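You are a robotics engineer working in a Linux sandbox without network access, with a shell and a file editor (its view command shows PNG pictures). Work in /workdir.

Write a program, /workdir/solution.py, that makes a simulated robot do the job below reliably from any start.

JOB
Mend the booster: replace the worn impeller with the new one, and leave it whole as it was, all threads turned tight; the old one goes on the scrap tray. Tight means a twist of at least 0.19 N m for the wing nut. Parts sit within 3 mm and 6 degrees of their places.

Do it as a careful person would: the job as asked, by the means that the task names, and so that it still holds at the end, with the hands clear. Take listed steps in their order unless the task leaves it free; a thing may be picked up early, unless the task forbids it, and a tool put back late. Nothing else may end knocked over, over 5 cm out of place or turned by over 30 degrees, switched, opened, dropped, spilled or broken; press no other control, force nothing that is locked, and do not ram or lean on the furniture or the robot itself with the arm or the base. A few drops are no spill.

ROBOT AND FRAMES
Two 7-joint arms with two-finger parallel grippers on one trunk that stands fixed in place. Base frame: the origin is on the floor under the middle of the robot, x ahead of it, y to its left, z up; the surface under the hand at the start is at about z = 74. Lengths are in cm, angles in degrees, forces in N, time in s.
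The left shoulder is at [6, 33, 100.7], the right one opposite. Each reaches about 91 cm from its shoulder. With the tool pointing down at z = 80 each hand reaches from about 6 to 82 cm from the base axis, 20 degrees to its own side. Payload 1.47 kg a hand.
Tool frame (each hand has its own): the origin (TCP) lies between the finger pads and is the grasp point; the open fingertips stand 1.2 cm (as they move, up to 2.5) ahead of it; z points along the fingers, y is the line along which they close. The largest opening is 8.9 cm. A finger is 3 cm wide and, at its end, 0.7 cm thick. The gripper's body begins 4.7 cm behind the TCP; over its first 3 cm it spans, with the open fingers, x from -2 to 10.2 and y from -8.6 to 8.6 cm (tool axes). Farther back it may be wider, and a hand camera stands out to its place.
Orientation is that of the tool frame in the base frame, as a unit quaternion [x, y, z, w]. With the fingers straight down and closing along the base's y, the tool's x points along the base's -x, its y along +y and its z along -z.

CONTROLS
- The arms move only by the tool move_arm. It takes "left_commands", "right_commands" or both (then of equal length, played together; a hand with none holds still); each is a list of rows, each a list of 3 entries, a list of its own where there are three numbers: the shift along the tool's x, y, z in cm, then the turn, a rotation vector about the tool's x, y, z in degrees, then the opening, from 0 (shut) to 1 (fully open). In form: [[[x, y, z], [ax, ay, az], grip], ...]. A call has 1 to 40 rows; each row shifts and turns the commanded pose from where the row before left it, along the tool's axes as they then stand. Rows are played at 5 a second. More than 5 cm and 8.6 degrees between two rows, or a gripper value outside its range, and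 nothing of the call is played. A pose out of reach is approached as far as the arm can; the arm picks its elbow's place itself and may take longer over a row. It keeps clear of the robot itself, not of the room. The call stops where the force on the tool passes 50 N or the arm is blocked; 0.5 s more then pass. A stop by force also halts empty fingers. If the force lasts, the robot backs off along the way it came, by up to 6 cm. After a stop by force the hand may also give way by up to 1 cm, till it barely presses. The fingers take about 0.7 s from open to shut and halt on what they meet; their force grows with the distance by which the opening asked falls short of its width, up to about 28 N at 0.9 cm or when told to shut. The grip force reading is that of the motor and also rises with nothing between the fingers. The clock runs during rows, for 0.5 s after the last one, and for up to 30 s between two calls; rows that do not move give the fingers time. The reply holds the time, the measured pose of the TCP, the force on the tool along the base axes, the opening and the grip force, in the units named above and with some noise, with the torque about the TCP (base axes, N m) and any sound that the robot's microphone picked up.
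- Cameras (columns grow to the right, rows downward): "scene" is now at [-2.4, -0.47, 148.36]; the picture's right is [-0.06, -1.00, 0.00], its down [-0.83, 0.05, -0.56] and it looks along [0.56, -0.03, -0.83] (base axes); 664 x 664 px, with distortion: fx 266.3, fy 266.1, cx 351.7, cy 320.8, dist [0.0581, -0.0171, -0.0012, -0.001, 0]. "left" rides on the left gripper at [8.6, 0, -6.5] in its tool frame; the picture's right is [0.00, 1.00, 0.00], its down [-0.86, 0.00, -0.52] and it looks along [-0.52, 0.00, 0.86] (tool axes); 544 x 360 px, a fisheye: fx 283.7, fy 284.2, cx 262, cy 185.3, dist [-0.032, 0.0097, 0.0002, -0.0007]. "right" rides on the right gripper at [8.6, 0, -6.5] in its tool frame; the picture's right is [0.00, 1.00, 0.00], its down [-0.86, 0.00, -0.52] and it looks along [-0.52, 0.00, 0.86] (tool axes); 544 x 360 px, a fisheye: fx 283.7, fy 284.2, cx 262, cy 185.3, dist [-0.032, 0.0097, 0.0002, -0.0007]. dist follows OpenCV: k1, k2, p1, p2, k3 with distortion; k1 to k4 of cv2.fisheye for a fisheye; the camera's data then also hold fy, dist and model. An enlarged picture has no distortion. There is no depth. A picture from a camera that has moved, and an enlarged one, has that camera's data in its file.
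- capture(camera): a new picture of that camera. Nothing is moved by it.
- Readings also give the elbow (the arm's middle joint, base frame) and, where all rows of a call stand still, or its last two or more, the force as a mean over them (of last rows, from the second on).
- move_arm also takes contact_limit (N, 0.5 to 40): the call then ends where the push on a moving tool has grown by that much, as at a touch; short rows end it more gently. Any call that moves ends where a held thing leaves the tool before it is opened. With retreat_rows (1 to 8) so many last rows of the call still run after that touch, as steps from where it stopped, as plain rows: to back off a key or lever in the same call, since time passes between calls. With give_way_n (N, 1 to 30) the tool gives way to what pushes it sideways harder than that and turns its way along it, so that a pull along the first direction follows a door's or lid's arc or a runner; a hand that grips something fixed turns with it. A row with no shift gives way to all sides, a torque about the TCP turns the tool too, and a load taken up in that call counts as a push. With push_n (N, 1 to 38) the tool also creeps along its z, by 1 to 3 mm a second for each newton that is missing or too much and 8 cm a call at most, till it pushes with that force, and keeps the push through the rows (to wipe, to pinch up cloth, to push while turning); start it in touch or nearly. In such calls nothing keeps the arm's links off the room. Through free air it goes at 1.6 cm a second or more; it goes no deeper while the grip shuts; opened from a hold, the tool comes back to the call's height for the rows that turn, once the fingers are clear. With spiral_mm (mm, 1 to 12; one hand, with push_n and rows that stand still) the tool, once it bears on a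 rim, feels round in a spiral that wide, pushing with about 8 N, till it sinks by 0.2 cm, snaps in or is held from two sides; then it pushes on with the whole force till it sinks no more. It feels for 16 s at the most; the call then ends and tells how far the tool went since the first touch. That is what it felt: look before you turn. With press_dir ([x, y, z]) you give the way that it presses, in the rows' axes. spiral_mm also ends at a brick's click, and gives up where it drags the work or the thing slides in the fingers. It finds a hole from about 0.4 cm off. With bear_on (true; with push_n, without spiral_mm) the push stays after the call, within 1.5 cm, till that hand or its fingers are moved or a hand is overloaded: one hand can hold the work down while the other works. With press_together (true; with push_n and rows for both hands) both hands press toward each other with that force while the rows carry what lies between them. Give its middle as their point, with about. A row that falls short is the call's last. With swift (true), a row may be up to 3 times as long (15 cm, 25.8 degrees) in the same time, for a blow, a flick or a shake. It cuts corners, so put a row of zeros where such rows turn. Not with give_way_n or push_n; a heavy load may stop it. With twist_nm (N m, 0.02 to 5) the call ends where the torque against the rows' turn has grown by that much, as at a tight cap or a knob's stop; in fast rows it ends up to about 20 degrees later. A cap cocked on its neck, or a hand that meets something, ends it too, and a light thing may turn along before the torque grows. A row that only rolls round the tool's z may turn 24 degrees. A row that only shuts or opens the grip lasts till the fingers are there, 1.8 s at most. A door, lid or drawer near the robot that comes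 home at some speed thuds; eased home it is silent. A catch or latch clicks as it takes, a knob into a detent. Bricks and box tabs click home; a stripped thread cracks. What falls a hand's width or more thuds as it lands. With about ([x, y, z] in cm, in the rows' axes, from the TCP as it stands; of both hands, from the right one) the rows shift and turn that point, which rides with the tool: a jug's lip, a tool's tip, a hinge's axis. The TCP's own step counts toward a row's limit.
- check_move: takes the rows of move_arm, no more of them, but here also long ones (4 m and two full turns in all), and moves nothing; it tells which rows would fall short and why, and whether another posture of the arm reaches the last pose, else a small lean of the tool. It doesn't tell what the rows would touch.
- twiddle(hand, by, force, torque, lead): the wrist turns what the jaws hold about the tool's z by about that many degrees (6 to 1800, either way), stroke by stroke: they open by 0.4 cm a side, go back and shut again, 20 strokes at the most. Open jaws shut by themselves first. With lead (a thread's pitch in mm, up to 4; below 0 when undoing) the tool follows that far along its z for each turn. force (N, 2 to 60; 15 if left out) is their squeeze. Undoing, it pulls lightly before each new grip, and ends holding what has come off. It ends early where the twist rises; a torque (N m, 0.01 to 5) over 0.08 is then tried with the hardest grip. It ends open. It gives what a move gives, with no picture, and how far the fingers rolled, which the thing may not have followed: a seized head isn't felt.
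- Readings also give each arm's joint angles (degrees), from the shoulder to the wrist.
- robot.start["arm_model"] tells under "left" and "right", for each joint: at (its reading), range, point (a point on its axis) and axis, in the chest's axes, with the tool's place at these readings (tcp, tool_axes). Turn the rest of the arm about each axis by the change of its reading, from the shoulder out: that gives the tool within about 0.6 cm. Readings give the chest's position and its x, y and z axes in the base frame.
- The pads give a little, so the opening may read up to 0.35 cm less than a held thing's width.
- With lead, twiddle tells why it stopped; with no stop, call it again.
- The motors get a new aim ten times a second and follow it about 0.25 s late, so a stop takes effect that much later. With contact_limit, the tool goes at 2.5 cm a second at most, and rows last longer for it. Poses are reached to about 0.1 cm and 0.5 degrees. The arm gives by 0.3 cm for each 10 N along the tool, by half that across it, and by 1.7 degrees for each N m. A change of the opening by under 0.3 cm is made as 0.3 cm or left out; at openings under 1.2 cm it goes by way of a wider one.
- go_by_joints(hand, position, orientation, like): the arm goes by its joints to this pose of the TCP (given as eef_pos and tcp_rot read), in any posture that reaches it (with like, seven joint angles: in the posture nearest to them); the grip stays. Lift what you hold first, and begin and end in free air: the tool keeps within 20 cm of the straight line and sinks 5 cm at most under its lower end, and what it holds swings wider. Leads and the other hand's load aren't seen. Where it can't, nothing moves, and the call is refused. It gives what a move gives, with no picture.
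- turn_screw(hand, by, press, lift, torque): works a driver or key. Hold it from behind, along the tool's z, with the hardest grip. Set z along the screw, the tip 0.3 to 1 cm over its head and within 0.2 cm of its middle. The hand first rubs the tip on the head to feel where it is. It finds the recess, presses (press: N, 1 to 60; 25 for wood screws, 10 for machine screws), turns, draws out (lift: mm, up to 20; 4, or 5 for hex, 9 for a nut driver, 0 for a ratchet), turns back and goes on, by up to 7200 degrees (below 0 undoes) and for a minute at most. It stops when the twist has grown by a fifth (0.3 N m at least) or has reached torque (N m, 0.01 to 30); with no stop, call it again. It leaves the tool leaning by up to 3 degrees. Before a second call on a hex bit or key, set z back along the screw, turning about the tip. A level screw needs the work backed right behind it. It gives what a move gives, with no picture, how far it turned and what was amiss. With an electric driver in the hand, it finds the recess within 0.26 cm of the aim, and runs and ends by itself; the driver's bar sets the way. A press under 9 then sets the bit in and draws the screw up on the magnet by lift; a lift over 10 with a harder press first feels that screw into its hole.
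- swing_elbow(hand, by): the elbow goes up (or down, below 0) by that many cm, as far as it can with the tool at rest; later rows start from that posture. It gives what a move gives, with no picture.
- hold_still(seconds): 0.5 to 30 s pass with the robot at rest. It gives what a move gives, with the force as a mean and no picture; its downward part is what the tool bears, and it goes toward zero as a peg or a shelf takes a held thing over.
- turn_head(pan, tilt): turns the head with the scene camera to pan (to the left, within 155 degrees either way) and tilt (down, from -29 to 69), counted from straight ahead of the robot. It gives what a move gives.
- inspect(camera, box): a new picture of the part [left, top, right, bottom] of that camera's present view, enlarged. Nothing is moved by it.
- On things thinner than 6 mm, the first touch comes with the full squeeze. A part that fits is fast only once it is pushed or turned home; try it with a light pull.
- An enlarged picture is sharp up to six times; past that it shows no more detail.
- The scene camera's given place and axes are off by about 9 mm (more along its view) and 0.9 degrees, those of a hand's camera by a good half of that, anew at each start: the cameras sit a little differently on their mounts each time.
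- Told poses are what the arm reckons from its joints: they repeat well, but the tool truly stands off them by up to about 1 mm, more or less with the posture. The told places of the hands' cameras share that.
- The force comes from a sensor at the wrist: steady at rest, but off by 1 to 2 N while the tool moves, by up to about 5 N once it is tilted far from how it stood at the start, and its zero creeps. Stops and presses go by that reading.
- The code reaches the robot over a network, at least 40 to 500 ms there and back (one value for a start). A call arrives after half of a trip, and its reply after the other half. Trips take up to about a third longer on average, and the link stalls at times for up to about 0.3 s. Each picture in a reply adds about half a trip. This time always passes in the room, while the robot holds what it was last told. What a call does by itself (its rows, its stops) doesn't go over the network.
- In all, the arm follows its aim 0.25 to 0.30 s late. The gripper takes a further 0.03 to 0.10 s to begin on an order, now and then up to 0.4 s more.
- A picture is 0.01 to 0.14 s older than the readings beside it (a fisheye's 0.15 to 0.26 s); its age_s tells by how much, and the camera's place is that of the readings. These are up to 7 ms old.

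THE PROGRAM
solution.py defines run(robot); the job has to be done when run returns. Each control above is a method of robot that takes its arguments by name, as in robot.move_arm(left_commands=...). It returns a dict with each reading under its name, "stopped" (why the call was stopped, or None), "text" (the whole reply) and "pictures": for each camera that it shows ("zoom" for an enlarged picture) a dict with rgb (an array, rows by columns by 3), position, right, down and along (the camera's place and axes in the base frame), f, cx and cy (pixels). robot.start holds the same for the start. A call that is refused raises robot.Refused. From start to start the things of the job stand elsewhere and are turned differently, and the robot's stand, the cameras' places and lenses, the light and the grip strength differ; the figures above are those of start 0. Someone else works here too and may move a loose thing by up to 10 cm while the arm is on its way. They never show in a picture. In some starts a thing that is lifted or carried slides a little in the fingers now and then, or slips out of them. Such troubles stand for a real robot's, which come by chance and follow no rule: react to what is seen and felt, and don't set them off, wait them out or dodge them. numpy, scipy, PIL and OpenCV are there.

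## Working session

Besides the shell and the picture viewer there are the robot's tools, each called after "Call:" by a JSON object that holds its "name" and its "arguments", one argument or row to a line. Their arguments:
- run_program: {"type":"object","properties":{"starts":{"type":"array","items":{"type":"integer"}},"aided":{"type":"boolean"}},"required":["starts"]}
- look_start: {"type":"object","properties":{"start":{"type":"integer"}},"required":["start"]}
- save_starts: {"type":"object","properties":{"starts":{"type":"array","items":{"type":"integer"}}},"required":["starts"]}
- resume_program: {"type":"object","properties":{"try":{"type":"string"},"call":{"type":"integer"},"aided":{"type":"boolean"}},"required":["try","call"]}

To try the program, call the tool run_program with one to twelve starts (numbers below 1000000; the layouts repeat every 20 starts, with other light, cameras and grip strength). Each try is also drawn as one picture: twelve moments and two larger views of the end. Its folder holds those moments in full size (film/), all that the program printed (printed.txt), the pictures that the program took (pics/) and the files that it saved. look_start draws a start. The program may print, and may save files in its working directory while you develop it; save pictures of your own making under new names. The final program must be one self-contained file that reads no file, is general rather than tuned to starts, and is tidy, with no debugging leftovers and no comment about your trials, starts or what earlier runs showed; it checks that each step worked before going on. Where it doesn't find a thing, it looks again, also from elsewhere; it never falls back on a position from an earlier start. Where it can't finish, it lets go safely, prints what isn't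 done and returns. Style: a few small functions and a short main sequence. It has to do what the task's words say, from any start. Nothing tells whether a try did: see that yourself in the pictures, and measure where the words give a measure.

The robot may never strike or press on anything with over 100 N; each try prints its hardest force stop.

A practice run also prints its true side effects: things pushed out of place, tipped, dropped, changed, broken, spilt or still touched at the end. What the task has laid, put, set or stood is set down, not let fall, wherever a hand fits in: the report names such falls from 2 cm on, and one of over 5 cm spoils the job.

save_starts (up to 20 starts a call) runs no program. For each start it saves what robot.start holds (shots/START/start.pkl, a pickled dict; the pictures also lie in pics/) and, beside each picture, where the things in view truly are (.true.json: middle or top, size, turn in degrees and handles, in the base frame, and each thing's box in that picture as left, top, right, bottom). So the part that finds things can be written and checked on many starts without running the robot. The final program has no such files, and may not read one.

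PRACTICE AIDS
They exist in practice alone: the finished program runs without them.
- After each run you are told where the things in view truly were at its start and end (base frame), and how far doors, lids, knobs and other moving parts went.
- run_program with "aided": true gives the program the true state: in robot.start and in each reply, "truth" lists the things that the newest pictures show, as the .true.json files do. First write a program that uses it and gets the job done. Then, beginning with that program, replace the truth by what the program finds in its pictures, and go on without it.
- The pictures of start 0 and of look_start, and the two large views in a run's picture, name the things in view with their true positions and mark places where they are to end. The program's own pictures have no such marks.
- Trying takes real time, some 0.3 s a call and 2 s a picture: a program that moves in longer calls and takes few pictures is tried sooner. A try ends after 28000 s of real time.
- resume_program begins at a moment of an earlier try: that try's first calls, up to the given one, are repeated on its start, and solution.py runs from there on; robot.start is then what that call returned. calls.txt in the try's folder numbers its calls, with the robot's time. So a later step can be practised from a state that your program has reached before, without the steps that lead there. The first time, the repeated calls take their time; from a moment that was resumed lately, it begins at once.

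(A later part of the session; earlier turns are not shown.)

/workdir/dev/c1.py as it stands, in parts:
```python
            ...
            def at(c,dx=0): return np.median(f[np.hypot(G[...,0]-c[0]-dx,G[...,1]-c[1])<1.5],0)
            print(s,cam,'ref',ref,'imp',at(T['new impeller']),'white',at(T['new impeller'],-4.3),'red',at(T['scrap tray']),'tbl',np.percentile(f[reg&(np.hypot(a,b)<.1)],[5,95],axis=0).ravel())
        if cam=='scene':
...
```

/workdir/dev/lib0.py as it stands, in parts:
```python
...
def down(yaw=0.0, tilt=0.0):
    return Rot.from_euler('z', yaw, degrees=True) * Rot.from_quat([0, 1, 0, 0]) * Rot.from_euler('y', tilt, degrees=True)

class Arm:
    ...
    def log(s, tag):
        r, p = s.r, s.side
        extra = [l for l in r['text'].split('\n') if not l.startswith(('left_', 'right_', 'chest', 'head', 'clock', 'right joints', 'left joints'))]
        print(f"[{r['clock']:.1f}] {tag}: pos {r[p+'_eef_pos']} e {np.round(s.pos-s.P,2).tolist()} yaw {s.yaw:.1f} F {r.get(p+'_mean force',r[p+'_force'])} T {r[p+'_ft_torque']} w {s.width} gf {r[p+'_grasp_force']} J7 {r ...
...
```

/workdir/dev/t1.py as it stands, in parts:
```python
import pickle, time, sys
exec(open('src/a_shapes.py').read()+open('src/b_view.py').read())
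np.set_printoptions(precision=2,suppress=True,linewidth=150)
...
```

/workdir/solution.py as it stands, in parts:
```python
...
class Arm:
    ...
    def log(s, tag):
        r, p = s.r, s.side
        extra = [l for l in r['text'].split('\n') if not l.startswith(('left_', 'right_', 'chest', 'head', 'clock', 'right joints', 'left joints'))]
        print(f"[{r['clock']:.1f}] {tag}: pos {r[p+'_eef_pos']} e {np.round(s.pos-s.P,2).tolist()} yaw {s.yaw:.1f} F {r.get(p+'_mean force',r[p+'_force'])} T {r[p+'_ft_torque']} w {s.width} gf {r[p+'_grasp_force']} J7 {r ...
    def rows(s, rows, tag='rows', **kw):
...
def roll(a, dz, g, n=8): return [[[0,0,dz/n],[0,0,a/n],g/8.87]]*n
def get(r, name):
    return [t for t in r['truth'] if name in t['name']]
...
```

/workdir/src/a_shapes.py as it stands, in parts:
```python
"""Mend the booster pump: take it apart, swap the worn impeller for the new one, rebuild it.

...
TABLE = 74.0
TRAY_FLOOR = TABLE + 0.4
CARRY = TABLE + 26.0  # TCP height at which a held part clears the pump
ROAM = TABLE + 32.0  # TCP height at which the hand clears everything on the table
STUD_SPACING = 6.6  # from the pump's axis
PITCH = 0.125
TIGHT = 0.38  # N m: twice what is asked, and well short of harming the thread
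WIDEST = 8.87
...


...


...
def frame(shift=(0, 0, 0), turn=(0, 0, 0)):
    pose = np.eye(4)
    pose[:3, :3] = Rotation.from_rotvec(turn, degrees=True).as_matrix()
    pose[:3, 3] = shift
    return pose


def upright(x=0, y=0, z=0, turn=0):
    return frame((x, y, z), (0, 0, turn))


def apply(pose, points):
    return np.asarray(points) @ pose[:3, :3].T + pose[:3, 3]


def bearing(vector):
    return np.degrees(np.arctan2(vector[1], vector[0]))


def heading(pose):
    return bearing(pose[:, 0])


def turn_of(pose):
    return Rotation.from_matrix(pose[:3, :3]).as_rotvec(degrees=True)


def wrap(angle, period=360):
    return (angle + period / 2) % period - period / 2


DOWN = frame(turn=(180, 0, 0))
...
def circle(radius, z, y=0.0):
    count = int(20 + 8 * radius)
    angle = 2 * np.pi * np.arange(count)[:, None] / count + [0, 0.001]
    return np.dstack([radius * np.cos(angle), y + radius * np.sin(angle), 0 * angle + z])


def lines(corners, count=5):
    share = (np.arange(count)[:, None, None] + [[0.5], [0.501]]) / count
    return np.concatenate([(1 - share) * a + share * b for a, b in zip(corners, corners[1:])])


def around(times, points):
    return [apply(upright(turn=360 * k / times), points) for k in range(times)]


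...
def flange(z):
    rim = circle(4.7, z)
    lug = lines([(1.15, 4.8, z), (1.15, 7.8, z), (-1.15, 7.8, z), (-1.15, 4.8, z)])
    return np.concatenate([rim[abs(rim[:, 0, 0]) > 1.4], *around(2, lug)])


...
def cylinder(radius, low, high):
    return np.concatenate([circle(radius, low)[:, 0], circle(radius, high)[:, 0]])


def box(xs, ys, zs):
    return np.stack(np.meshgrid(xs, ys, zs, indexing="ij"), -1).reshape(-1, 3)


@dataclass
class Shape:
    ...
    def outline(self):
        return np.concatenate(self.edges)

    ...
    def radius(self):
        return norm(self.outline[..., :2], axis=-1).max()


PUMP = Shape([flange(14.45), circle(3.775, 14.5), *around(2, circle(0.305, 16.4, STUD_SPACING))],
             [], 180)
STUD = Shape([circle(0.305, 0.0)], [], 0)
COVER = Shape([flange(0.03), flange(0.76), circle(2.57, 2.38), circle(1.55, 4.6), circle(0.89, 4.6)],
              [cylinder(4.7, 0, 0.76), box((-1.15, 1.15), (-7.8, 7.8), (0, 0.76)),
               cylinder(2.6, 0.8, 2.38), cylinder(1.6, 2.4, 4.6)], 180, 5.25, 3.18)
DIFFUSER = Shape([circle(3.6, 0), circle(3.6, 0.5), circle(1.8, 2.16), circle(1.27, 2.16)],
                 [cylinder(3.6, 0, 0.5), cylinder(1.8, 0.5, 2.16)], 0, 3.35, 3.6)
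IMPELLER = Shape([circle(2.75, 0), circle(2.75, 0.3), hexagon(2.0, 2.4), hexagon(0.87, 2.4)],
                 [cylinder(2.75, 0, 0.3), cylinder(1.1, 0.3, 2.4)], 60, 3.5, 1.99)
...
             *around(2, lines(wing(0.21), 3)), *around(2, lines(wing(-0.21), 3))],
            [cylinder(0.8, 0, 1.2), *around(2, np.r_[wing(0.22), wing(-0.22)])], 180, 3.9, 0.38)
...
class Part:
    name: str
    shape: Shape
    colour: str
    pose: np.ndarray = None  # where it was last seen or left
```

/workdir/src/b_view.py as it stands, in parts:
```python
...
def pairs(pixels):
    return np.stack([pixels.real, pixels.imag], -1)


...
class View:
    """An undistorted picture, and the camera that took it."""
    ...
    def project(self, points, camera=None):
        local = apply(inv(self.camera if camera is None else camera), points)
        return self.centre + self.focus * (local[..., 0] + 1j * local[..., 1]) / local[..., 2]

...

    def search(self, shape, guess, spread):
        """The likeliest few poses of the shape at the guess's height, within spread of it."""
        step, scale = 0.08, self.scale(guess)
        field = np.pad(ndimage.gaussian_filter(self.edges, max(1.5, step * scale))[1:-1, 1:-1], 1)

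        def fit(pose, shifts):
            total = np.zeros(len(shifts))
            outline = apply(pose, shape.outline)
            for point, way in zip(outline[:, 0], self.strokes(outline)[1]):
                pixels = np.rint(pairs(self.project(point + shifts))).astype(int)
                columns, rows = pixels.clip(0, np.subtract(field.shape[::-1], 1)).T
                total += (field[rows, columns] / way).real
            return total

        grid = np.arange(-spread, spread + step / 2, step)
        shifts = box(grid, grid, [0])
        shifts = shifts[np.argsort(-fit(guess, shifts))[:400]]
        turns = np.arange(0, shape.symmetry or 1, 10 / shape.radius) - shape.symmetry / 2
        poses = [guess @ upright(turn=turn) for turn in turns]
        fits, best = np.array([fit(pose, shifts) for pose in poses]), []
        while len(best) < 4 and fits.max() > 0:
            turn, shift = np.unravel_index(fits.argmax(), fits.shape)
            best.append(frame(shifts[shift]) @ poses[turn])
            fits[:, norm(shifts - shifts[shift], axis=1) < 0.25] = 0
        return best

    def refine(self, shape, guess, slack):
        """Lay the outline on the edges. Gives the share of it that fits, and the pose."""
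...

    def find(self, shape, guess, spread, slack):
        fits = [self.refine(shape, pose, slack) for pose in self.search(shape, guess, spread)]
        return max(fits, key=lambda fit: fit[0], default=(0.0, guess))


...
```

View /workdir/pics/m.png

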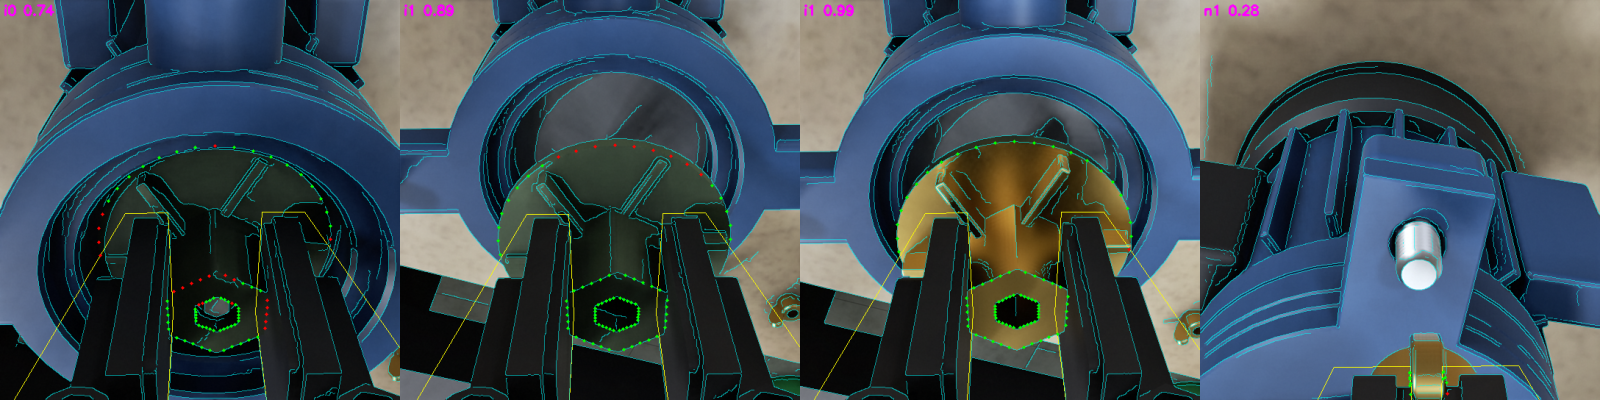

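```bash
cd /workdir && python3 - <<'E'
s=open('src/a_shapes.py').read()
s=s.replace("COVER = Shape([flange(0.76), circle(2.57","COVER = Shape([flange(0.03), flange(0.76), circle(2.57")
s=s.replace("DIFFUSER = Shape([circle(3.6, 0.5)","DIFFUSER = Shape([circle(3.6, 0), circle(3.6, 0.5)")
s=s.replace("IMPELLER = Shape([circle(2.75, 0.3)","IMPELLER = Shape([circle(2.75, 0), circle(2.75, 0.3)")
s=s.replace("NUT = Shape([circle(0.755, 1.2), circle(0.43, 1.2),","NUT = Shape([circle(0.8, 0.03), circle(0.755, 1.2), circle(0.43, 1.2),\n             *around(2, lines([(1.77, -0.15, 1.48), (1.77, 0.15, 1.48)], 4)),")
s=s.replace('''class Trouble(Exception):
    """A step did not work and cannot be put right."""
''','''class Setback(Exception):
    """A step did not work, and has to be begun again."""
''').replace("WIDEST = 8.87\n","WIDEST = 8.87\nREACH = 69.0  # from the shoulder, seen from above, with the tool pointing down\nSTIFFNESS = np.array([80.0, 80.0, 30.0])  # of the arm, N to the cm\n")
open('src/a_shapes.py','w').write(s)
E
cat >> src/b_view.py <<'E'


CELL = 0.25
PLAN = np.dstack(np.mgrid[15:85:CELL, -80:55:CELL])  # the table and its surround, from above


def colour_maps(view, height):
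    """Where on the plan each colour lies, judged against the table's own."""
    pixels = pairs(view.project(np.insert(PLAN, 2, height, axis=2))).astype(np.float32)
    rgb = cv2.remap(cv2.GaussianBlur(view.rgb, (0, 0), 1), pixels, None, cv2.INTER_LINEAR)
    tint = np.log(rgb + 8.0) @ np.transpose([[1, -1, 0], [0, -1, 1], [1 / 3] * 3])
    middle = (abs(PLAN - [47, -8]) < [15, 45]).all(2) & rgb.any(2)
    red, blue, light = np.moveaxis(tint - np.median(tint[middle], axis=0), 2, 0)
    return {"table": (abs(red) < 0.07) & (abs(blue) < 0.1) & (-0.9 < light) & (light < 0.35),
            "red": red > 0.35,
            "blue": (blue > 0.35) & (red < -0.25),
            "brass": (blue < -0.2) & (red < 0.3),
            "green": (red < -0.2) & (blue < 0.15),
            "black": (light < -0.6) & (red > -0.25) & (red < 0.1) & rgb.any(2)}


def blobs(view, part):
    """Poses at which the picture has a patch of the part's colour and size, the clearest first."""
    level, size = part.pose[2, 3], part.shape.radius / CELL
    mask = colour_maps(view, level + np.median(part.shape.outline[..., 2]))[part.colour] * 1.0
    patch = ndimage.gaussian_filter(mask, size / 2) - ndimage.gaussian_filter(mask, 1.5 * size)
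    peaks = (patch == ndimage.maximum_filter(patch, int(3 * size))) & (patch > 0.1)
    return [upright(*xy, level, heading(part.pose)) for xy in PLAN[peaks][np.argsort(-patch[peaks])]]
E
cat > src/c_arm.py <<'E'


# --------------------------------------------------------------------------------------- moving

class Arm:
    """One arm, with its jaws and its camera."""

    def __init__(self, robot, side):
        self.robot, self.side, self.reply = robot, side, robot.start
        self.shoulder = np.array(robot.start["arm_model"][side]["point"][0][:2])
        self.lens = View(robot.start["pictures"][side])
        self.camera = inv(self.pose) @ self.lens.told
        self.mount = np.eye(4)  # from where the camera is said to sit to where it does
        self.opening = WIDEST
        self.held, self.hold = None, None  # the part in the jaws, and its pose in the tool's frame

    def read(self, name):
        return np.array(self.reply[f"{self.side}_{name}"])

    @property
    def pose(self):
        return frame(self.read("eef_pos"), Rotation.from_quat(self.read("tcp_rot")).as_rotvec(True))

    def azimuth(self, pose):
        return bearing(pose[:2, 3] - self.shoulder)

    def reaches(self, pose):
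        return norm(pose[:2, 3] - self.shoulder) <= REACH

    def wrist(self, pose):
        """How far the wrist is rolled from the middle of its range with the tool at that pose."""
        return wrap(heading(pose) - self.azimuth(pose))

    def over(self, pose, height, wrist=0):
        """The tool pointing down on that place."""
        return upright(*pose[:2, 3], height, self.azimuth(pose) + wrist) @ DOWN

    def play(self, steps, **guards):
        """Make these steps, each in the tool's frame. False if something stopped them."""
        rows = [[step[:3, 3].tolist(), turn_of(step).tolist(), self.opening / WIDEST] for step in steps]
        while rows:
            self.reply = self.robot.move_arm(**{f"{self.side}_commands": rows[:40]}, **guards)
            rows = [] if self.reply["stopped"] else rows[40:]
        if self.held:
            self.held.pose = self.pose @ self.hold
            if self.read("gripper_width") < self.held.shape.width / 2:
                lost, self.held = self.held, None
                raise Setback(f"the {lost.name} slipped out")
        return not self.reply["stopped"]

    def move(self, goal, stride=4.0, **guards):
        """Go straight to the goal, rolling the way that the wrist's range allows."""
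        start = self.pose
        joint = self.read("joint angles")[6] * np.sign(self.shoulder[1])
        wrist = joint + wrap(self.wrist(start) - joint)
        swing = self.azimuth(goal) + self.wrist(goal) - self.azimuth(start) - wrist
        lean, shift = turn_of(inv(upright(turn=swing) @ start) @ goal), (goal - start)[:3, 3]
        count = 1 + int(max(norm(shift) / stride, (abs(swing) + norm(lean)) / 8))
        poses = [frame(start[:3, 3] + shift * share, (0, 0, swing * share))
                 @ frame(turn=turn_of(start)) @ frame(turn=lean * share)
                 for share in np.linspace(0, 1, count + 1)]
        return self.play([inv(a) @ b for a, b in zip(poses, poses[1:])], **guards)

    def go(self, goal, **guards):
        """A move that should meet nothing."""
        if not self.move(goal, **guards) or norm((self.pose - goal)[:3, 3]) > 1.0:
            raise Setback(f"the {self.side} hand did not get where it was sent")

    def rise(self, height):
        if self.pose[2, 3] < height - 0.5:
            self.go(upright(z=height - self.pose[2, 3]) @ self.pose)

    def travel(self, goal):
        """Go up, across and down."""
        if norm((self.pose - goal)[:2, 3]) > 1.5 or norm(turn_of(inv(self.pose) @ goal)) > 10:
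            self.rise(CARRY)
            if goal[2, 3] < CARRY:
                self.go(upright(z=CARRY - goal[2, 3]) @ goal)
        self.go(goal)

    def settle(self, goal):
        """Go to the goal as exactly as the arm can."""
        for _ in range(4):
            self.go(goal, stride=1.5, contact_limit=6)
            if norm((self.pose - goal)[:2, 3]) < 0.04:
                break

    def jaws(self, opening):
        self.opening, self.held = opening, None
        self.play([frame()])

    def nudge(self, shift=(0, 0, 0)):
        """Shift a little along the base's axes. Gives the force on the tool, at rest."""
        self.play([frame(np.dot(shift, self.pose[:3, :3])), frame(), frame()])
        return self.read("force")

    def ease(self, height, most, rest):
        """Creep up or down to a height, giving way sideways, till the force reaches most."""
        push, way = np.zeros(3), np.sign(height - self.pose[2, 3])
        for _ in range(60):
            if way * (height - self.pose[2, 3]) < 0.05 or -way * push[2] > most:
                break
            push = self.nudge([*(push / STIFFNESS)[:2], 0.16 * way]) - rest
        arrived = way * (height - self.pose[2, 3]) < 0.05
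        for _ in range(0 if arrived else 3):
            if norm(push) > 1.5:
                push = self.nudge(push / STIFFNESS) - rest
        return arrived

    def look(self, centre, radius):
        """An enlarged picture of the level disc with that centre and radius."""
        rim = apply(inv(self.pose @ self.camera @ self.mount), cylinder(radius, -1, 1) + centre)
        aside = rim[:, 0] + 1j * rim[:, 1]
        pixels = pairs(self.lens.centre + self.lens.focus
                       * np.arctan2(abs(aside), rim[:, 2]) * np.exp(1j * np.angle(aside)))
        size = np.array(self.lens.rgb.shape[1::-1])
        half = np.clip(np.ptp(pixels, axis=0).max() / 2, size[0] / 12, size[1] / 2)
        middle = np.clip((pixels.min(0) + pixels.max(0)) / 2, half, size - half)
        window = [int(edge) for edge in (*(middle - half), *(middle + half))]
        picture = self.robot.inspect(camera=self.side, box=window)["pictures"]["zoom"]
        gap = self.read("gripper_width") / 2
        screens = around(2, np.r_[box((-1.5, 1.5), (gap, gap + 0.9), [2.55]),
                                  box((-1.5, 1.5), (gap, gap + 1.8), [-3.0])])
        if self.held:
            screens += [apply(self.hold, body) for body in self.held.shape.bodies]
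        return View(picture, self.mount, [apply(self.pose, screen) for screen in screens])
E
```

```text
(no output)
```

```bash
cd /workdir && python3 - <<'E'
s=open('src/a_shapes.py').read()
s=s.replace('''        return norm(self.outline[..., :2], axis=-1).max()
''','''        return norm(self.outline[..., :2], axis=-1).max()

    @cached_property
    def middle(self):
        return np.array([0, 0, np.median(self.outline[..., 2])])
''')
s=s.replace("STUD = Shape","TRAY = Shape([circle(8.0, 1.2)], [], 0)\nSTUD = Shape")
s=s.replace('''    pose: np.ndarray = None  # where it was last seen or left
''','''    pose: np.ndarray  # where it was last seen or left
    seat: np.ndarray = None  # its place in the pump's frame
    press: float = 4.0  # N, to get it home there
''')
open('src/a_shapes.py','w').write(s)
s=open('src/b_view.py').read()
s=s.replace("level + np.median(part.shape.outline[..., 2])","level + part.shape.middle[2]")
s=s.replace("def search(self, shape, guess, spread):","def search(self, shape, guess, spread, taken):")
s=s.replace('''        shifts = box(grid, grid, [0])
''','''        shifts = box(grid, grid, [0])
        for pose in taken:
            shifts = shifts[norm(shifts + (guess - pose)[:3, 3], axis=1) > 1.5]
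''')
s=s.replace('''    def find(self, shape, guess, spread, slack):
        fits = [self.refine(shape, pose, slack) for pose in self.search(shape, guess, spread)]''','''    def find(self, shape, guess, spread, slack, taken=()):
        fits = [self.refine(shape, pose, slack) for pose in self.search(shape, guess, spread, taken)]''')
open('src/b_view.py','w').write(s)
s=open('src/c_arm.py').read()
s=s.replace("push, way = np.zeros(3), np.sign","push, way = self.nudge() - rest, np.sign")
s=s.replace('''    def jaws(self''','''    def roll(self, turn, lead=0.0, rate=22, **guards):
        """Turn the tool about its own axis, anticlockwise from above, rising by lead a turn."""
        count = 1 + int(abs(turn) / rate)
        return self.play([upright(z=-lead * turn / 360 / count, turn=-turn / count)] * count, **guards)

    def jaws(self''')
s=s.replace('''    def nudge(self''','''    def grip(self, part):
        self.jaws(0)
        if abs(self.read("gripper_width") - part.shape.width) > 0.2:
            raise Setback(f"the jaws missed the {part.name}")
        self.held, self.hold = part, inv(self.pose) @ part.pose

    def nudge(self''')
open('src/c_arm.py','w').write(s)
E
cat > src/d_job.py <<'E'


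# -------------------------------------------------------------------------------------- the bench

SURE = 0.6  # the share of an outline that has to fit
STANDING = np.array([1, 1, 0.02, 0.05, 0.05, 10])  # how freely a fit may shift and turn a pose
GRIPPED = np.array([1, 0.3, 1, 0.3, 3, 1])
ANYHOW = np.array([1, 1, 1, 1, 1, 10])


class Bench:
    """The two arms, and what is known of the things before them."""

    def __init__(self, robot):
        self.robot, self.left, self.right = robot, Arm(robot, "left"), Arm(robot, "right")
        self.pump = Part("pump", PUMP, "blue", upright(z=TABLE))
        self.tray = Part("scrap tray", TRAY, "red", upright(z=TABLE))
        self.new = Part("new impeller", IMPELLER, "brass", upright(z=TRAY_FLOOR), upright(z=12.8), 38)
        self.worn = Part("worn impeller", IMPELLER, "green", None, upright(z=12.8), 38)
        self.diffuser = Part("diffuser", DIFFUSER, "black", None, upright(z=13.9), 8)
        self.cover = Part("cover", COVER, "blue", None, upright(z=14.5), 14)
        self.nuts = [Part(f"{name} wing nut", NUT, "brass", None, upright(0, y, 15.3))
                     for name, y in (("right", -STUD_SPACING), ("left", STUD_SPACING))]
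        self.fitted = [self.worn, self.diffuser, self.cover, *self.nuts]
        self.things = [self.pump, self.tray, self.new, *self.fitted]
        self.follow_pump()

    def follow_pump(self):
        for part in self.fitted:
            part.pose = self.pump.pose @ part.seat

    def overview(self):
        side = self.robot.start["pictures"]["scene"]["rgb"].shape[0]
        window = [side // 7, side // 7, side * 6 // 7, side * 6 // 7]
        return View(self.robot.inspect(camera="scene", box=window)["pictures"]["zoom"])


def sight(bench, arm, part, guess, spread, slack=STANDING):
    """Look for the part within spread of the guess, and note its pose if it is there."""
    view = arm.look(apply(guess, part.shape.middle), part.shape.radius + spread)
    if part.shape is TRAY:
        found = [pose for pose in blobs(view, part) if norm((pose - guess)[:3, 3]) < 1.5 * spread]
    else:
        twins = [other.pose for other in bench.things if other.shape is part.shape and other != part]
        share, pose = view.find(part.shape, guess, spread, slack, twins)
        found = [pose] if share >= SURE else []
    if found:
        part.pose = upright(*found[0][:3, 3], heading(found[0]))
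    return bool(found)


def guesses(bench, part):
    """Where to look: where it was, where the head sees its colour, then all over the table."""
    if part.pose[:2, 3].any():
        yield part.pose
    yield from blobs(bench.overview(), part)[:4]
    for x, y, z in box((36, 54), range(-54, 37, 18), [part.pose[2, 3]]):
        yield upright(x, y, z, heading(part.pose))


def locate(bench, arm, part, slack=STANDING):
    for guess in guesses(bench, part):
        if norm(guess[:2, 3] - arm.shoulder) < REACH + 12:
            arm.travel(arm.over(guess, ROAM) @ frame((0 if arm.reaches(guess) else -12, 0, 0)))
            if sight(bench, arm, part, guess, 10.5, slack):
                return
    raise Setback(f"the {part.name} is nowhere to be seen")


def calibrate(bench, arm, part):
    """Find how the camera truly sits on the hand, from views all round a part of known height."""
    shape, level, views, poses = part.shape, part.pose[2, 3], [], []
    locate(bench, arm, part, ANYHOW)
    part.pose[2, 3] = level
    for wrist, aside in ((-120, 4), (-40, -4), (40, 4), (120, -4)):
        arm.go(arm.over(part.pose, level + 15, wrist) @ frame((0, aside, 0)))
        views.append(arm.look(apply(part.pose, shape.middle), shape.radius + 2))
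        poses.append(views[-1].find(shape, part.pose, 3, ANYHOW)[1])
    points, values = shape.outline[:, 0], np.r_[np.zeros(6), part.pose[:2, 3], heading(part.pose)]

    def unpack(by):
        return frame(by[:3], by[3:6]), upright(by[6], by[7], level, by[8])

    def misses(by, seen):
        mount, pose = unpack(by)
        return pairs(np.array([v.project(apply(pose, points), v.told @ mount) for v in views]) - seen).ravel()

    for _ in range(3):
        seen = [view.project(apply(pose, points)) for view, pose in zip(views, poses)]
        solution = least_squares(misses, values, loss="soft_l1", args=[seen])
        values = solution.x
        mount, pose = unpack(values)
        for view in views:
            view.camera = view.told @ mount
        shares, poses = zip(*[view.refine(shape, pose, ANYHOW) for view in views])
    if min(shares) < SURE or solution.fun.std() > 3:
        raise Setback(f"the views of the {part.name} disagree")
    arm.mount, part.pose = mount, pose


def free_spot(bench, part, arms):
    """A place on bare table, in reach of these arms, with room for the hand beside the pump."""
    table = ndimage.median_filter(colour_maps(bench.overview(), TABLE)["table"], 5)
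    room = ndimage.distance_transform_edt(np.pad(table, 1))[1:-1, 1:-1] * CELL
    for other in bench.things:
        if other != part:
            room = np.minimum(room, norm(PLAN - other.pose[:2, 3], axis=2) - other.shape.radius)
    away = norm(PLAN - bench.pump.pose[:2, 3], axis=2)
    merit = np.minimum(room - part.shape.radius, 6.5) + 2 * np.minimum(away, 21) - 0.1 * away
    for arm in arms:
        out = norm(PLAN - arm.shoulder, axis=2)
        merit -= 2 * abs(out - out.clip(30, REACH - 6))
    return upright(*PLAN.reshape(-1, 2)[merit.argmax()], TABLE)


def awkwardness(bench, arm, tool):
    """Grows with the wrist's roll, and steeply as a low hand's body and camera near the pump."""
    corners = apply(tool, box((-2, 10), (-8, 0, 8), [-4.7])) - bench.pump.pose[:3, 3]
    crowding = np.maximum(11 - norm(corners[:, :2], axis=1), 0) * (corners[:, 2] < 20)
    return crowding.sum() + (arm.wrist(tool) / 100) ** 4


# ------------------------------------------------------------------------------------- handling

def opening_for(part):
    return 2.4 if part.shape is NUT else part.shape.width + 0.9


def grasp(bench, arm, part):
    """Find the part and close the jaws on it. Gives the force reading of the unloaded hand."""
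    def cost(grip):
        keyed = part.shape in (COVER, DIFFUSER)
        poses = [part.pose, bench.pump.pose @ part.seat] if keyed else [part.pose]
        return sum(awkwardness(bench, arm, pose @ grip) for pose in poses)

    arm.opening = WIDEST
    locate(bench, arm, part)
    turns = range(0, 360, part.shape.symmetry if part.shape in (NUT, IMPELLER) else 90)
    grip = min((upright(z=part.shape.grip, turn=turn) @ DOWN for turn in turns), key=cost)
    arm.opening = opening_for(part)
    arm.travel(upright(z=7) @ part.pose @ grip)
    if not sight(bench, arm, part, part.pose, 0.8):
        raise Setback(f"the {part.name} is no longer where it was")
    arm.settle(part.pose @ grip)
    rest = arm.nudge()
    arm.grip(part)
    return rest


def check_hold(arm):
    """See how the part sits in the jaws by now."""
    part = arm.held
    view = arm.look(apply(part.pose, part.shape.middle), part.shape.radius + 1)
    view.screens = view.screens[:2]
    share, pose = view.refine(part.shape, part.pose, GRIPPED)
    if part.shape is not NUT and share >= SURE:
        part.pose, arm.hold = pose, inv(arm.pose) @ pose


def lower(arm, goal, press):
    """Lower the held part on to the goal by feel. Gives how far short of it the part stays."""
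    check_hold(arm)
    tool = goal @ inv(arm.hold)
    arm.settle(upright(z=2.6) @ tool)
    rest = arm.nudge()
    arm.move(upright(z=-3.0) @ arm.pose, stride=0.15, contact_limit=2.5)
    arm.ease(tool[2, 3] - 0.6, press, rest)
    return arm.pose[2, 3] - tool[2, 3]


def let_go(arm):
    arm.jaws(opening_for(arm.held))
    arm.rise(arm.pose[2, 3] + 7)


def handiest(bench, arm, goal, step):
    """The goal, turned by whichever multiple of step suits the hand best."""
    return min((goal @ upright(turn=turn) for turn in range(0, 360, step)),
               key=lambda pose: awkwardness(bench, arm, pose @ inv(arm.hold)))


def set_down(bench, arm, spot):
    goal = handiest(bench, arm, spot, 15)
    arm.travel(upright(z=4) @ goal @ inv(arm.hold))
    if abs(lower(arm, goal, 2)) > 0.5:
        raise Setback(f"the {arm.held.name} met something as it was set down")
    let_go(arm)


def regrip(arm, turn):
    """Let go of the nut, roll the wrist back and take the wings again."""
    nut, goal = arm.held, arm.pose @ upright(turn=180)
    arm.jaws(4.6)
    arm.roll(turn)
    arm.go(upright(*arm.axis, nut.pose[2, 3] + NUT.grip, heading(goal)) @ DOWN)
    arm.grip(nut)


def unscrew(bench, arm):
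    nut = arm.held
    arm.axis = nut.pose[:2, 3]
    for _ in range(24):
        if not arm.roll(90 - arm.wrist(arm.pose), PITCH, twist_nm=0.7):
            raise Setback(f"the {nut.name} does not turn")
        nearly_off = nut.pose[2, 3] > TABLE + nut.seat[2, 3] + 0.5
        if nearly_off and arm.ease(arm.pose[2, 3] + 0.5, 2.5, arm.nudge()):
            return
        regrip(arm, -180)
    raise Setback(f"the {nut.name} does not come off")


def screw_tight(bench, arm):
    nut, slack = arm.held, arm.read("ft_torque")[2]
    arm.axis = nut.pose[:2, 3]
    for _ in range(80):
        twist = arm.read("ft_torque")[2] - slack
        if twist >= TIGHT:
            return
        if twist > 0.1 and arm.wrist(arm.pose) > -125:
            arm.roll(-3, PITCH)
        elif arm.wrist(arm.pose) < -85:
            regrip(arm, 180)
        else:
            arm.roll(-90 - arm.wrist(arm.pose), PITCH, rate=10, twist_nm=0.12)
    raise Setback(f"the {nut.name} does not come tight")


# ---------------------------------------------------------------------------------------- steps

def survey(bench):
    bench.left.go(bench.left.over(upright(30, 45), ROAM + 8))
    calibrate(bench, bench.right, bench.cover)
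    bench.pump.pose = bench.cover.pose @ inv(bench.cover.seat)
    bench.follow_pump()


def lift(bench, arm, part):
    rest = grasp(bench, arm, part)
    if part in bench.fitted:
        if part.shape is NUT:
            unscrew(bench, arm)
        elif not arm.ease(arm.pose[2, 3] + 2.4, 40, rest):
            raise Setback(f"the {part.name} does not come out")
        bench.fitted.remove(part)
    arm.rise(CARRY)
    check_hold(arm)


def take_off(bench, part):
    lift(bench, bench.right, part)
    set_down(bench, bench.right, free_spot(bench, part, [bench.right]))


def scrap(bench, part):
    arm = bench.right
    locate(bench, arm, bench.tray)
    lift(bench, arm, part)
    if not arm.reaches(bench.tray.pose):
        set_down(bench, arm, free_spot(bench, part, [arm, bench.left]))
        arm.travel(arm.over(upright(35, -45), ROAM))
        arm = bench.left
        calibrate(bench, arm, part)
        lift(bench, arm, part)
    locate(bench, arm, bench.tray)
    set_down(bench, arm, upright(*bench.tray.pose[:2, 3], TRAY_FLOOR))
    locate(bench, arm, part)
    locate(bench, arm, bench.tray)
    bench.left.travel(bench.left.over(upright(30, 45), ROAM + 8))


def put_on(bench, part):
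    arm = bench.right
    base = bench.cover if part.shape is NUT else bench.pump
    arm.opening = WIDEST
    locate(bench, arm, base)
    lift(bench, arm, part)
    goal = upright(*base.pose[:2, 3], TABLE, heading(base.pose)) @ part.seat
    if part.shape is NUT:
        goal = handiest(bench, arm, goal @ upright(turn=15), 180)
        base = Part("stud", STUD, "", upright(z=1.1) @ goal)
    elif part.shape is IMPELLER:
        goal = handiest(bench, arm, goal, 60)
    seat = inv(base.pose) @ goal
    arm.travel(upright(z=8) @ goal @ inv(arm.hold) @ frame((-part.shape.width, 0, 0)))
    if not sight(bench, arm, base, base.pose, 0.5):
        raise Setback("the pump is no longer where it was")
    short = lower(arm, base.pose @ seat, part.press)
    if short > (0.9 if part.shape is NUT else 0.2):
        raise Setback(f"the {part.name} does not go home")
    if part.shape is NUT:
        screw_tight(bench, arm)
    bench.fitted.append(part)
    let_go(arm)
    sight(bench, arm, part, part.pose, 0.8)


def run(robot):
    bench = Bench(robot)
    steps = [(survey,),
             *[(take_off, part) for part in (*bench.nuts, bench.cover, bench.diffuser)],
             (scrap, bench.worn),
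             *[(put_on, part) for part in (bench.new, bench.diffuser, bench.cover, *bench.nuts)]]
    for step, *parts in steps:
        for _ in range(3):
            try:
                step(bench, *parts)
                break
            except Setback as setback:
                print(setback)
                if bench.right.held or bench.left.held or "slipped" in str(setback):
                    return
                bench.right.jaws(bench.right.read("gripper_width") + 0.9)
                bench.right.rise(CARRY)
        else:
            return
    bench.right.rise(ROAM)
E
sed -i 's/^@dataclass$/@dataclass(eq=False)/' src/a_shapes.py
cat > dev/tail.py <<'E'


# ======== dev tail
import pickle, json, traceback
_main = run
_G = {'calls': 0, 'truth': {}, 'log': [], 'clock': 0}
_NAMES = {id(PUMP): 'PUMP', id(COVER): 'COVER', id(DIFFUSER): 'DIFFUSER', id(IMPELLER): 'IMPELLER', id(NUT): 'NUT', id(STUD): 'STUD'}
_f = open('detail.txt', 'w')
def _say(*a, loud=True):
    line = f"[{_G['calls']} {_G['clock']:.0f}s] " + ' '.join(str(x) for x in a)
    _f.write(line + '\n'); _f.flush()
    if loud: _G['log'].append(line)
def _r(a, n=2): return np.round(np.asarray(a, float), n).tolist()
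def _p(pose): return f"{_r(pose[:3,3])} {_r(turn_of(upright(turn=-heading(pose))@pose)[:2],1)} h{heading(pose):.1f}"
class _Proxy:
    def __init__(s, robot): s._r = robot; s.start = robot.start; s.Refused = robot.Refused
    def __getattr__(s, name):
        def call(**kw):
            r = getattr(s._r, name)(**kw); _G['calls'] += 1; _G['clock'] = r.get('clock', _G['clock'])
            side = 'left' if 'left_commands' in kw else 'right'
            if name == 'move_arm':
                rows = kw[side + '_commands']; g = {k: v for k, v in kw.items() if 'commands' not in k}
                tool = frame(r[side+'_eef_pos'], Rotation.from_quat(r[side+'_tcp_rot']).as_rotvec(True))
                extra = [l[:110] for l in r['text'].split('\n') if not l.startswith(('left_', 'right_', 'chest', 'head', 'clock'))]
                _say(' ', side[0], len(rows), g or '', _p(tool @ DOWN), 'F', r[side+'_force'], 'T', r[side+'_ft_torque'], 'w', r[side+'_gripper_width'], r[side+'_grasp_force'], 'J7', r[side+'_joint angles'][6], extra or '',
                     loud=any('force on the tool changed' not in e and 'torque' not in e for e in extra))
            seen = {}
            for t in r.get('truth') or []:
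                k = t['name']; seen[k] = seen.get(k, []) + [(t['centre'], t['yaw'], t['tilt'], t['foot_top_z'][0])]
            for k, v in seen.items():
                if _G['truth'].get(k) != v:
                    for e in v:
                        if e not in _G['truth'].get(k, []): _say('      T', k, *e, loud=False)
                _G['truth'][k] = v
            if 'zoom' in (r.get('pictures') or {}): r['pictures']['zoom']['call'] = _G['calls']
            return r
        return call
_init = View.__init__
def _init2(self, picture, *a, **k): _init(self, picture, *a, **k); self.call = picture.get('call')
View.__init__ = _init2
_fits = []
def _wrapfit(name):
    fn = getattr(View, name)
    def w(self, shape, guess, *a):
        _G['depth'] = _G.get('depth', 0) + 1
        try: share, pose = fn(self, shape, guess, *a)
        finally: _G['depth'] -= 1
        if not _G['depth']:
            _say(f'   {name} {_NAMES.get(id(shape))} pic {self.call} {share:.2f}', _p(pose), 'd', _r((inv(guess)@pose)[:3,3]), _r(turn_of(inv(guess)@pose),1))
            _fits.append(dict(fn=name, call=self.call, shape=_NAMES.get(id(shape)), guess=guess.copy(), args=a, share=share, pose=pose.copy(), camera=self.camera, told=self.told, f=self.focus, c=self.centre, screens=self.screens, truth=dict(_G['truth'])))
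        return share, pose
    setattr(View, name, w)
for _n in ('find', 'refine'): _wrapfit(_n)
def _trace(name):
    fn = globals()[name]
    def w(*a, **k):
        _say(name, *[x.name for x in a if isinstance(x, Part)])
        try: out = fn(*a, **k)
        except Setback as e: _say('!!', name, e); raise
        if name == 'calibrate': _say('  mount', _r(a[1].mount[:3,3]), _r(turn_of(a[1].mount)), _p(a[2].pose))
        elif out is not None: _say('  ->', _p(out) if np.shape(out) == (4, 4) else _r(out))
        return out
    globals()[name] = w
for _n in ('survey', 'take_off', 'scrap', 'put_on', 'calibrate', 'free_spot', 'lower', 'unscrew', 'screw_tight', 'grasp'):
    if _n in globals(): _trace(_n)
def run(robot):
    try: _main(_Proxy(robot))
    except Exception: _say(traceback.format_exc()); print(traceback.format_exc()[-600:])
    pickle.dump(_fits, open('fits.pkl', 'wb'))
    open('brief.txt', 'w').write('\n'.join(_G['log']) + '\n')
    print('\n'.join(l[:150] for l in _G['log'] if '!!' in l)[-600:])
E
cat > dev/build.sh <<'E'
#!/bin/sh
cd /workdir; cat src/*.py > solution.py; [ "$1" = dev ] && cat dev/tail.py $2 >> solution.py; python3 -m py_compile solution.py && rm -rf __pycache__
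E
chmod +x dev/build.sh; dev/build.sh dev
```

```text
(no output)
```

Call:
{"name": "run_program", "arguments": {
  "starts": [2],
  "aided": true
}}

```text
start 2: the program ran to its end; ended at 1183 s after 732 calls; force stops 0; side effects: none; picture: runs/015_start2/film.png
truly, at the start (base frame, cm): booster pump middle [39.1, -28.7, 82.2], turned -74.0 degrees; new impeller middle [48.9, -49.0, 75.6], turned -119.0 degrees; casing cover middle [38.9, -28.8, 90.8], turned -74.0 degrees; wing nut middle [37.1, -22.4, 90.3], turned -74.0 degrees; wing nut middle [40.7, -35.2, 90.3], turned -74.0 degrees; scrap tray middle [38.4, 18.8, 75.1], turned -134.0 degrees; spares tray middle [48.9, -49.0, 74.7], turned -119.0 degrees
truly, at the end (base frame, cm): booster pump middle [39.1, -28.7, 82.2], turned -74.0 degrees; new impeller middle [38.9, -28.7, 88.0], turned -74.0 degrees; diffuser middle [38.9, -28.7, 89.0], turned -79.0 degrees; casing cover middle [38.8, -28.8, 90.8], turned -74.0 degrees; wing nut middle [37.1, -22.4, 90.3], turned -94.0 degrees; wing nut middle [40.7, -35.1, 90.3], turned -89.0 degrees; worn impeller middle [38.3, 18.8, 75.6], turned -30.0 degrees; scrap tray middle [38.4, 18.8, 75.1], turned -134.0 degrees; spares tray middle [48.9, -49.0, 74.7], turned -119.0 degrees
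```

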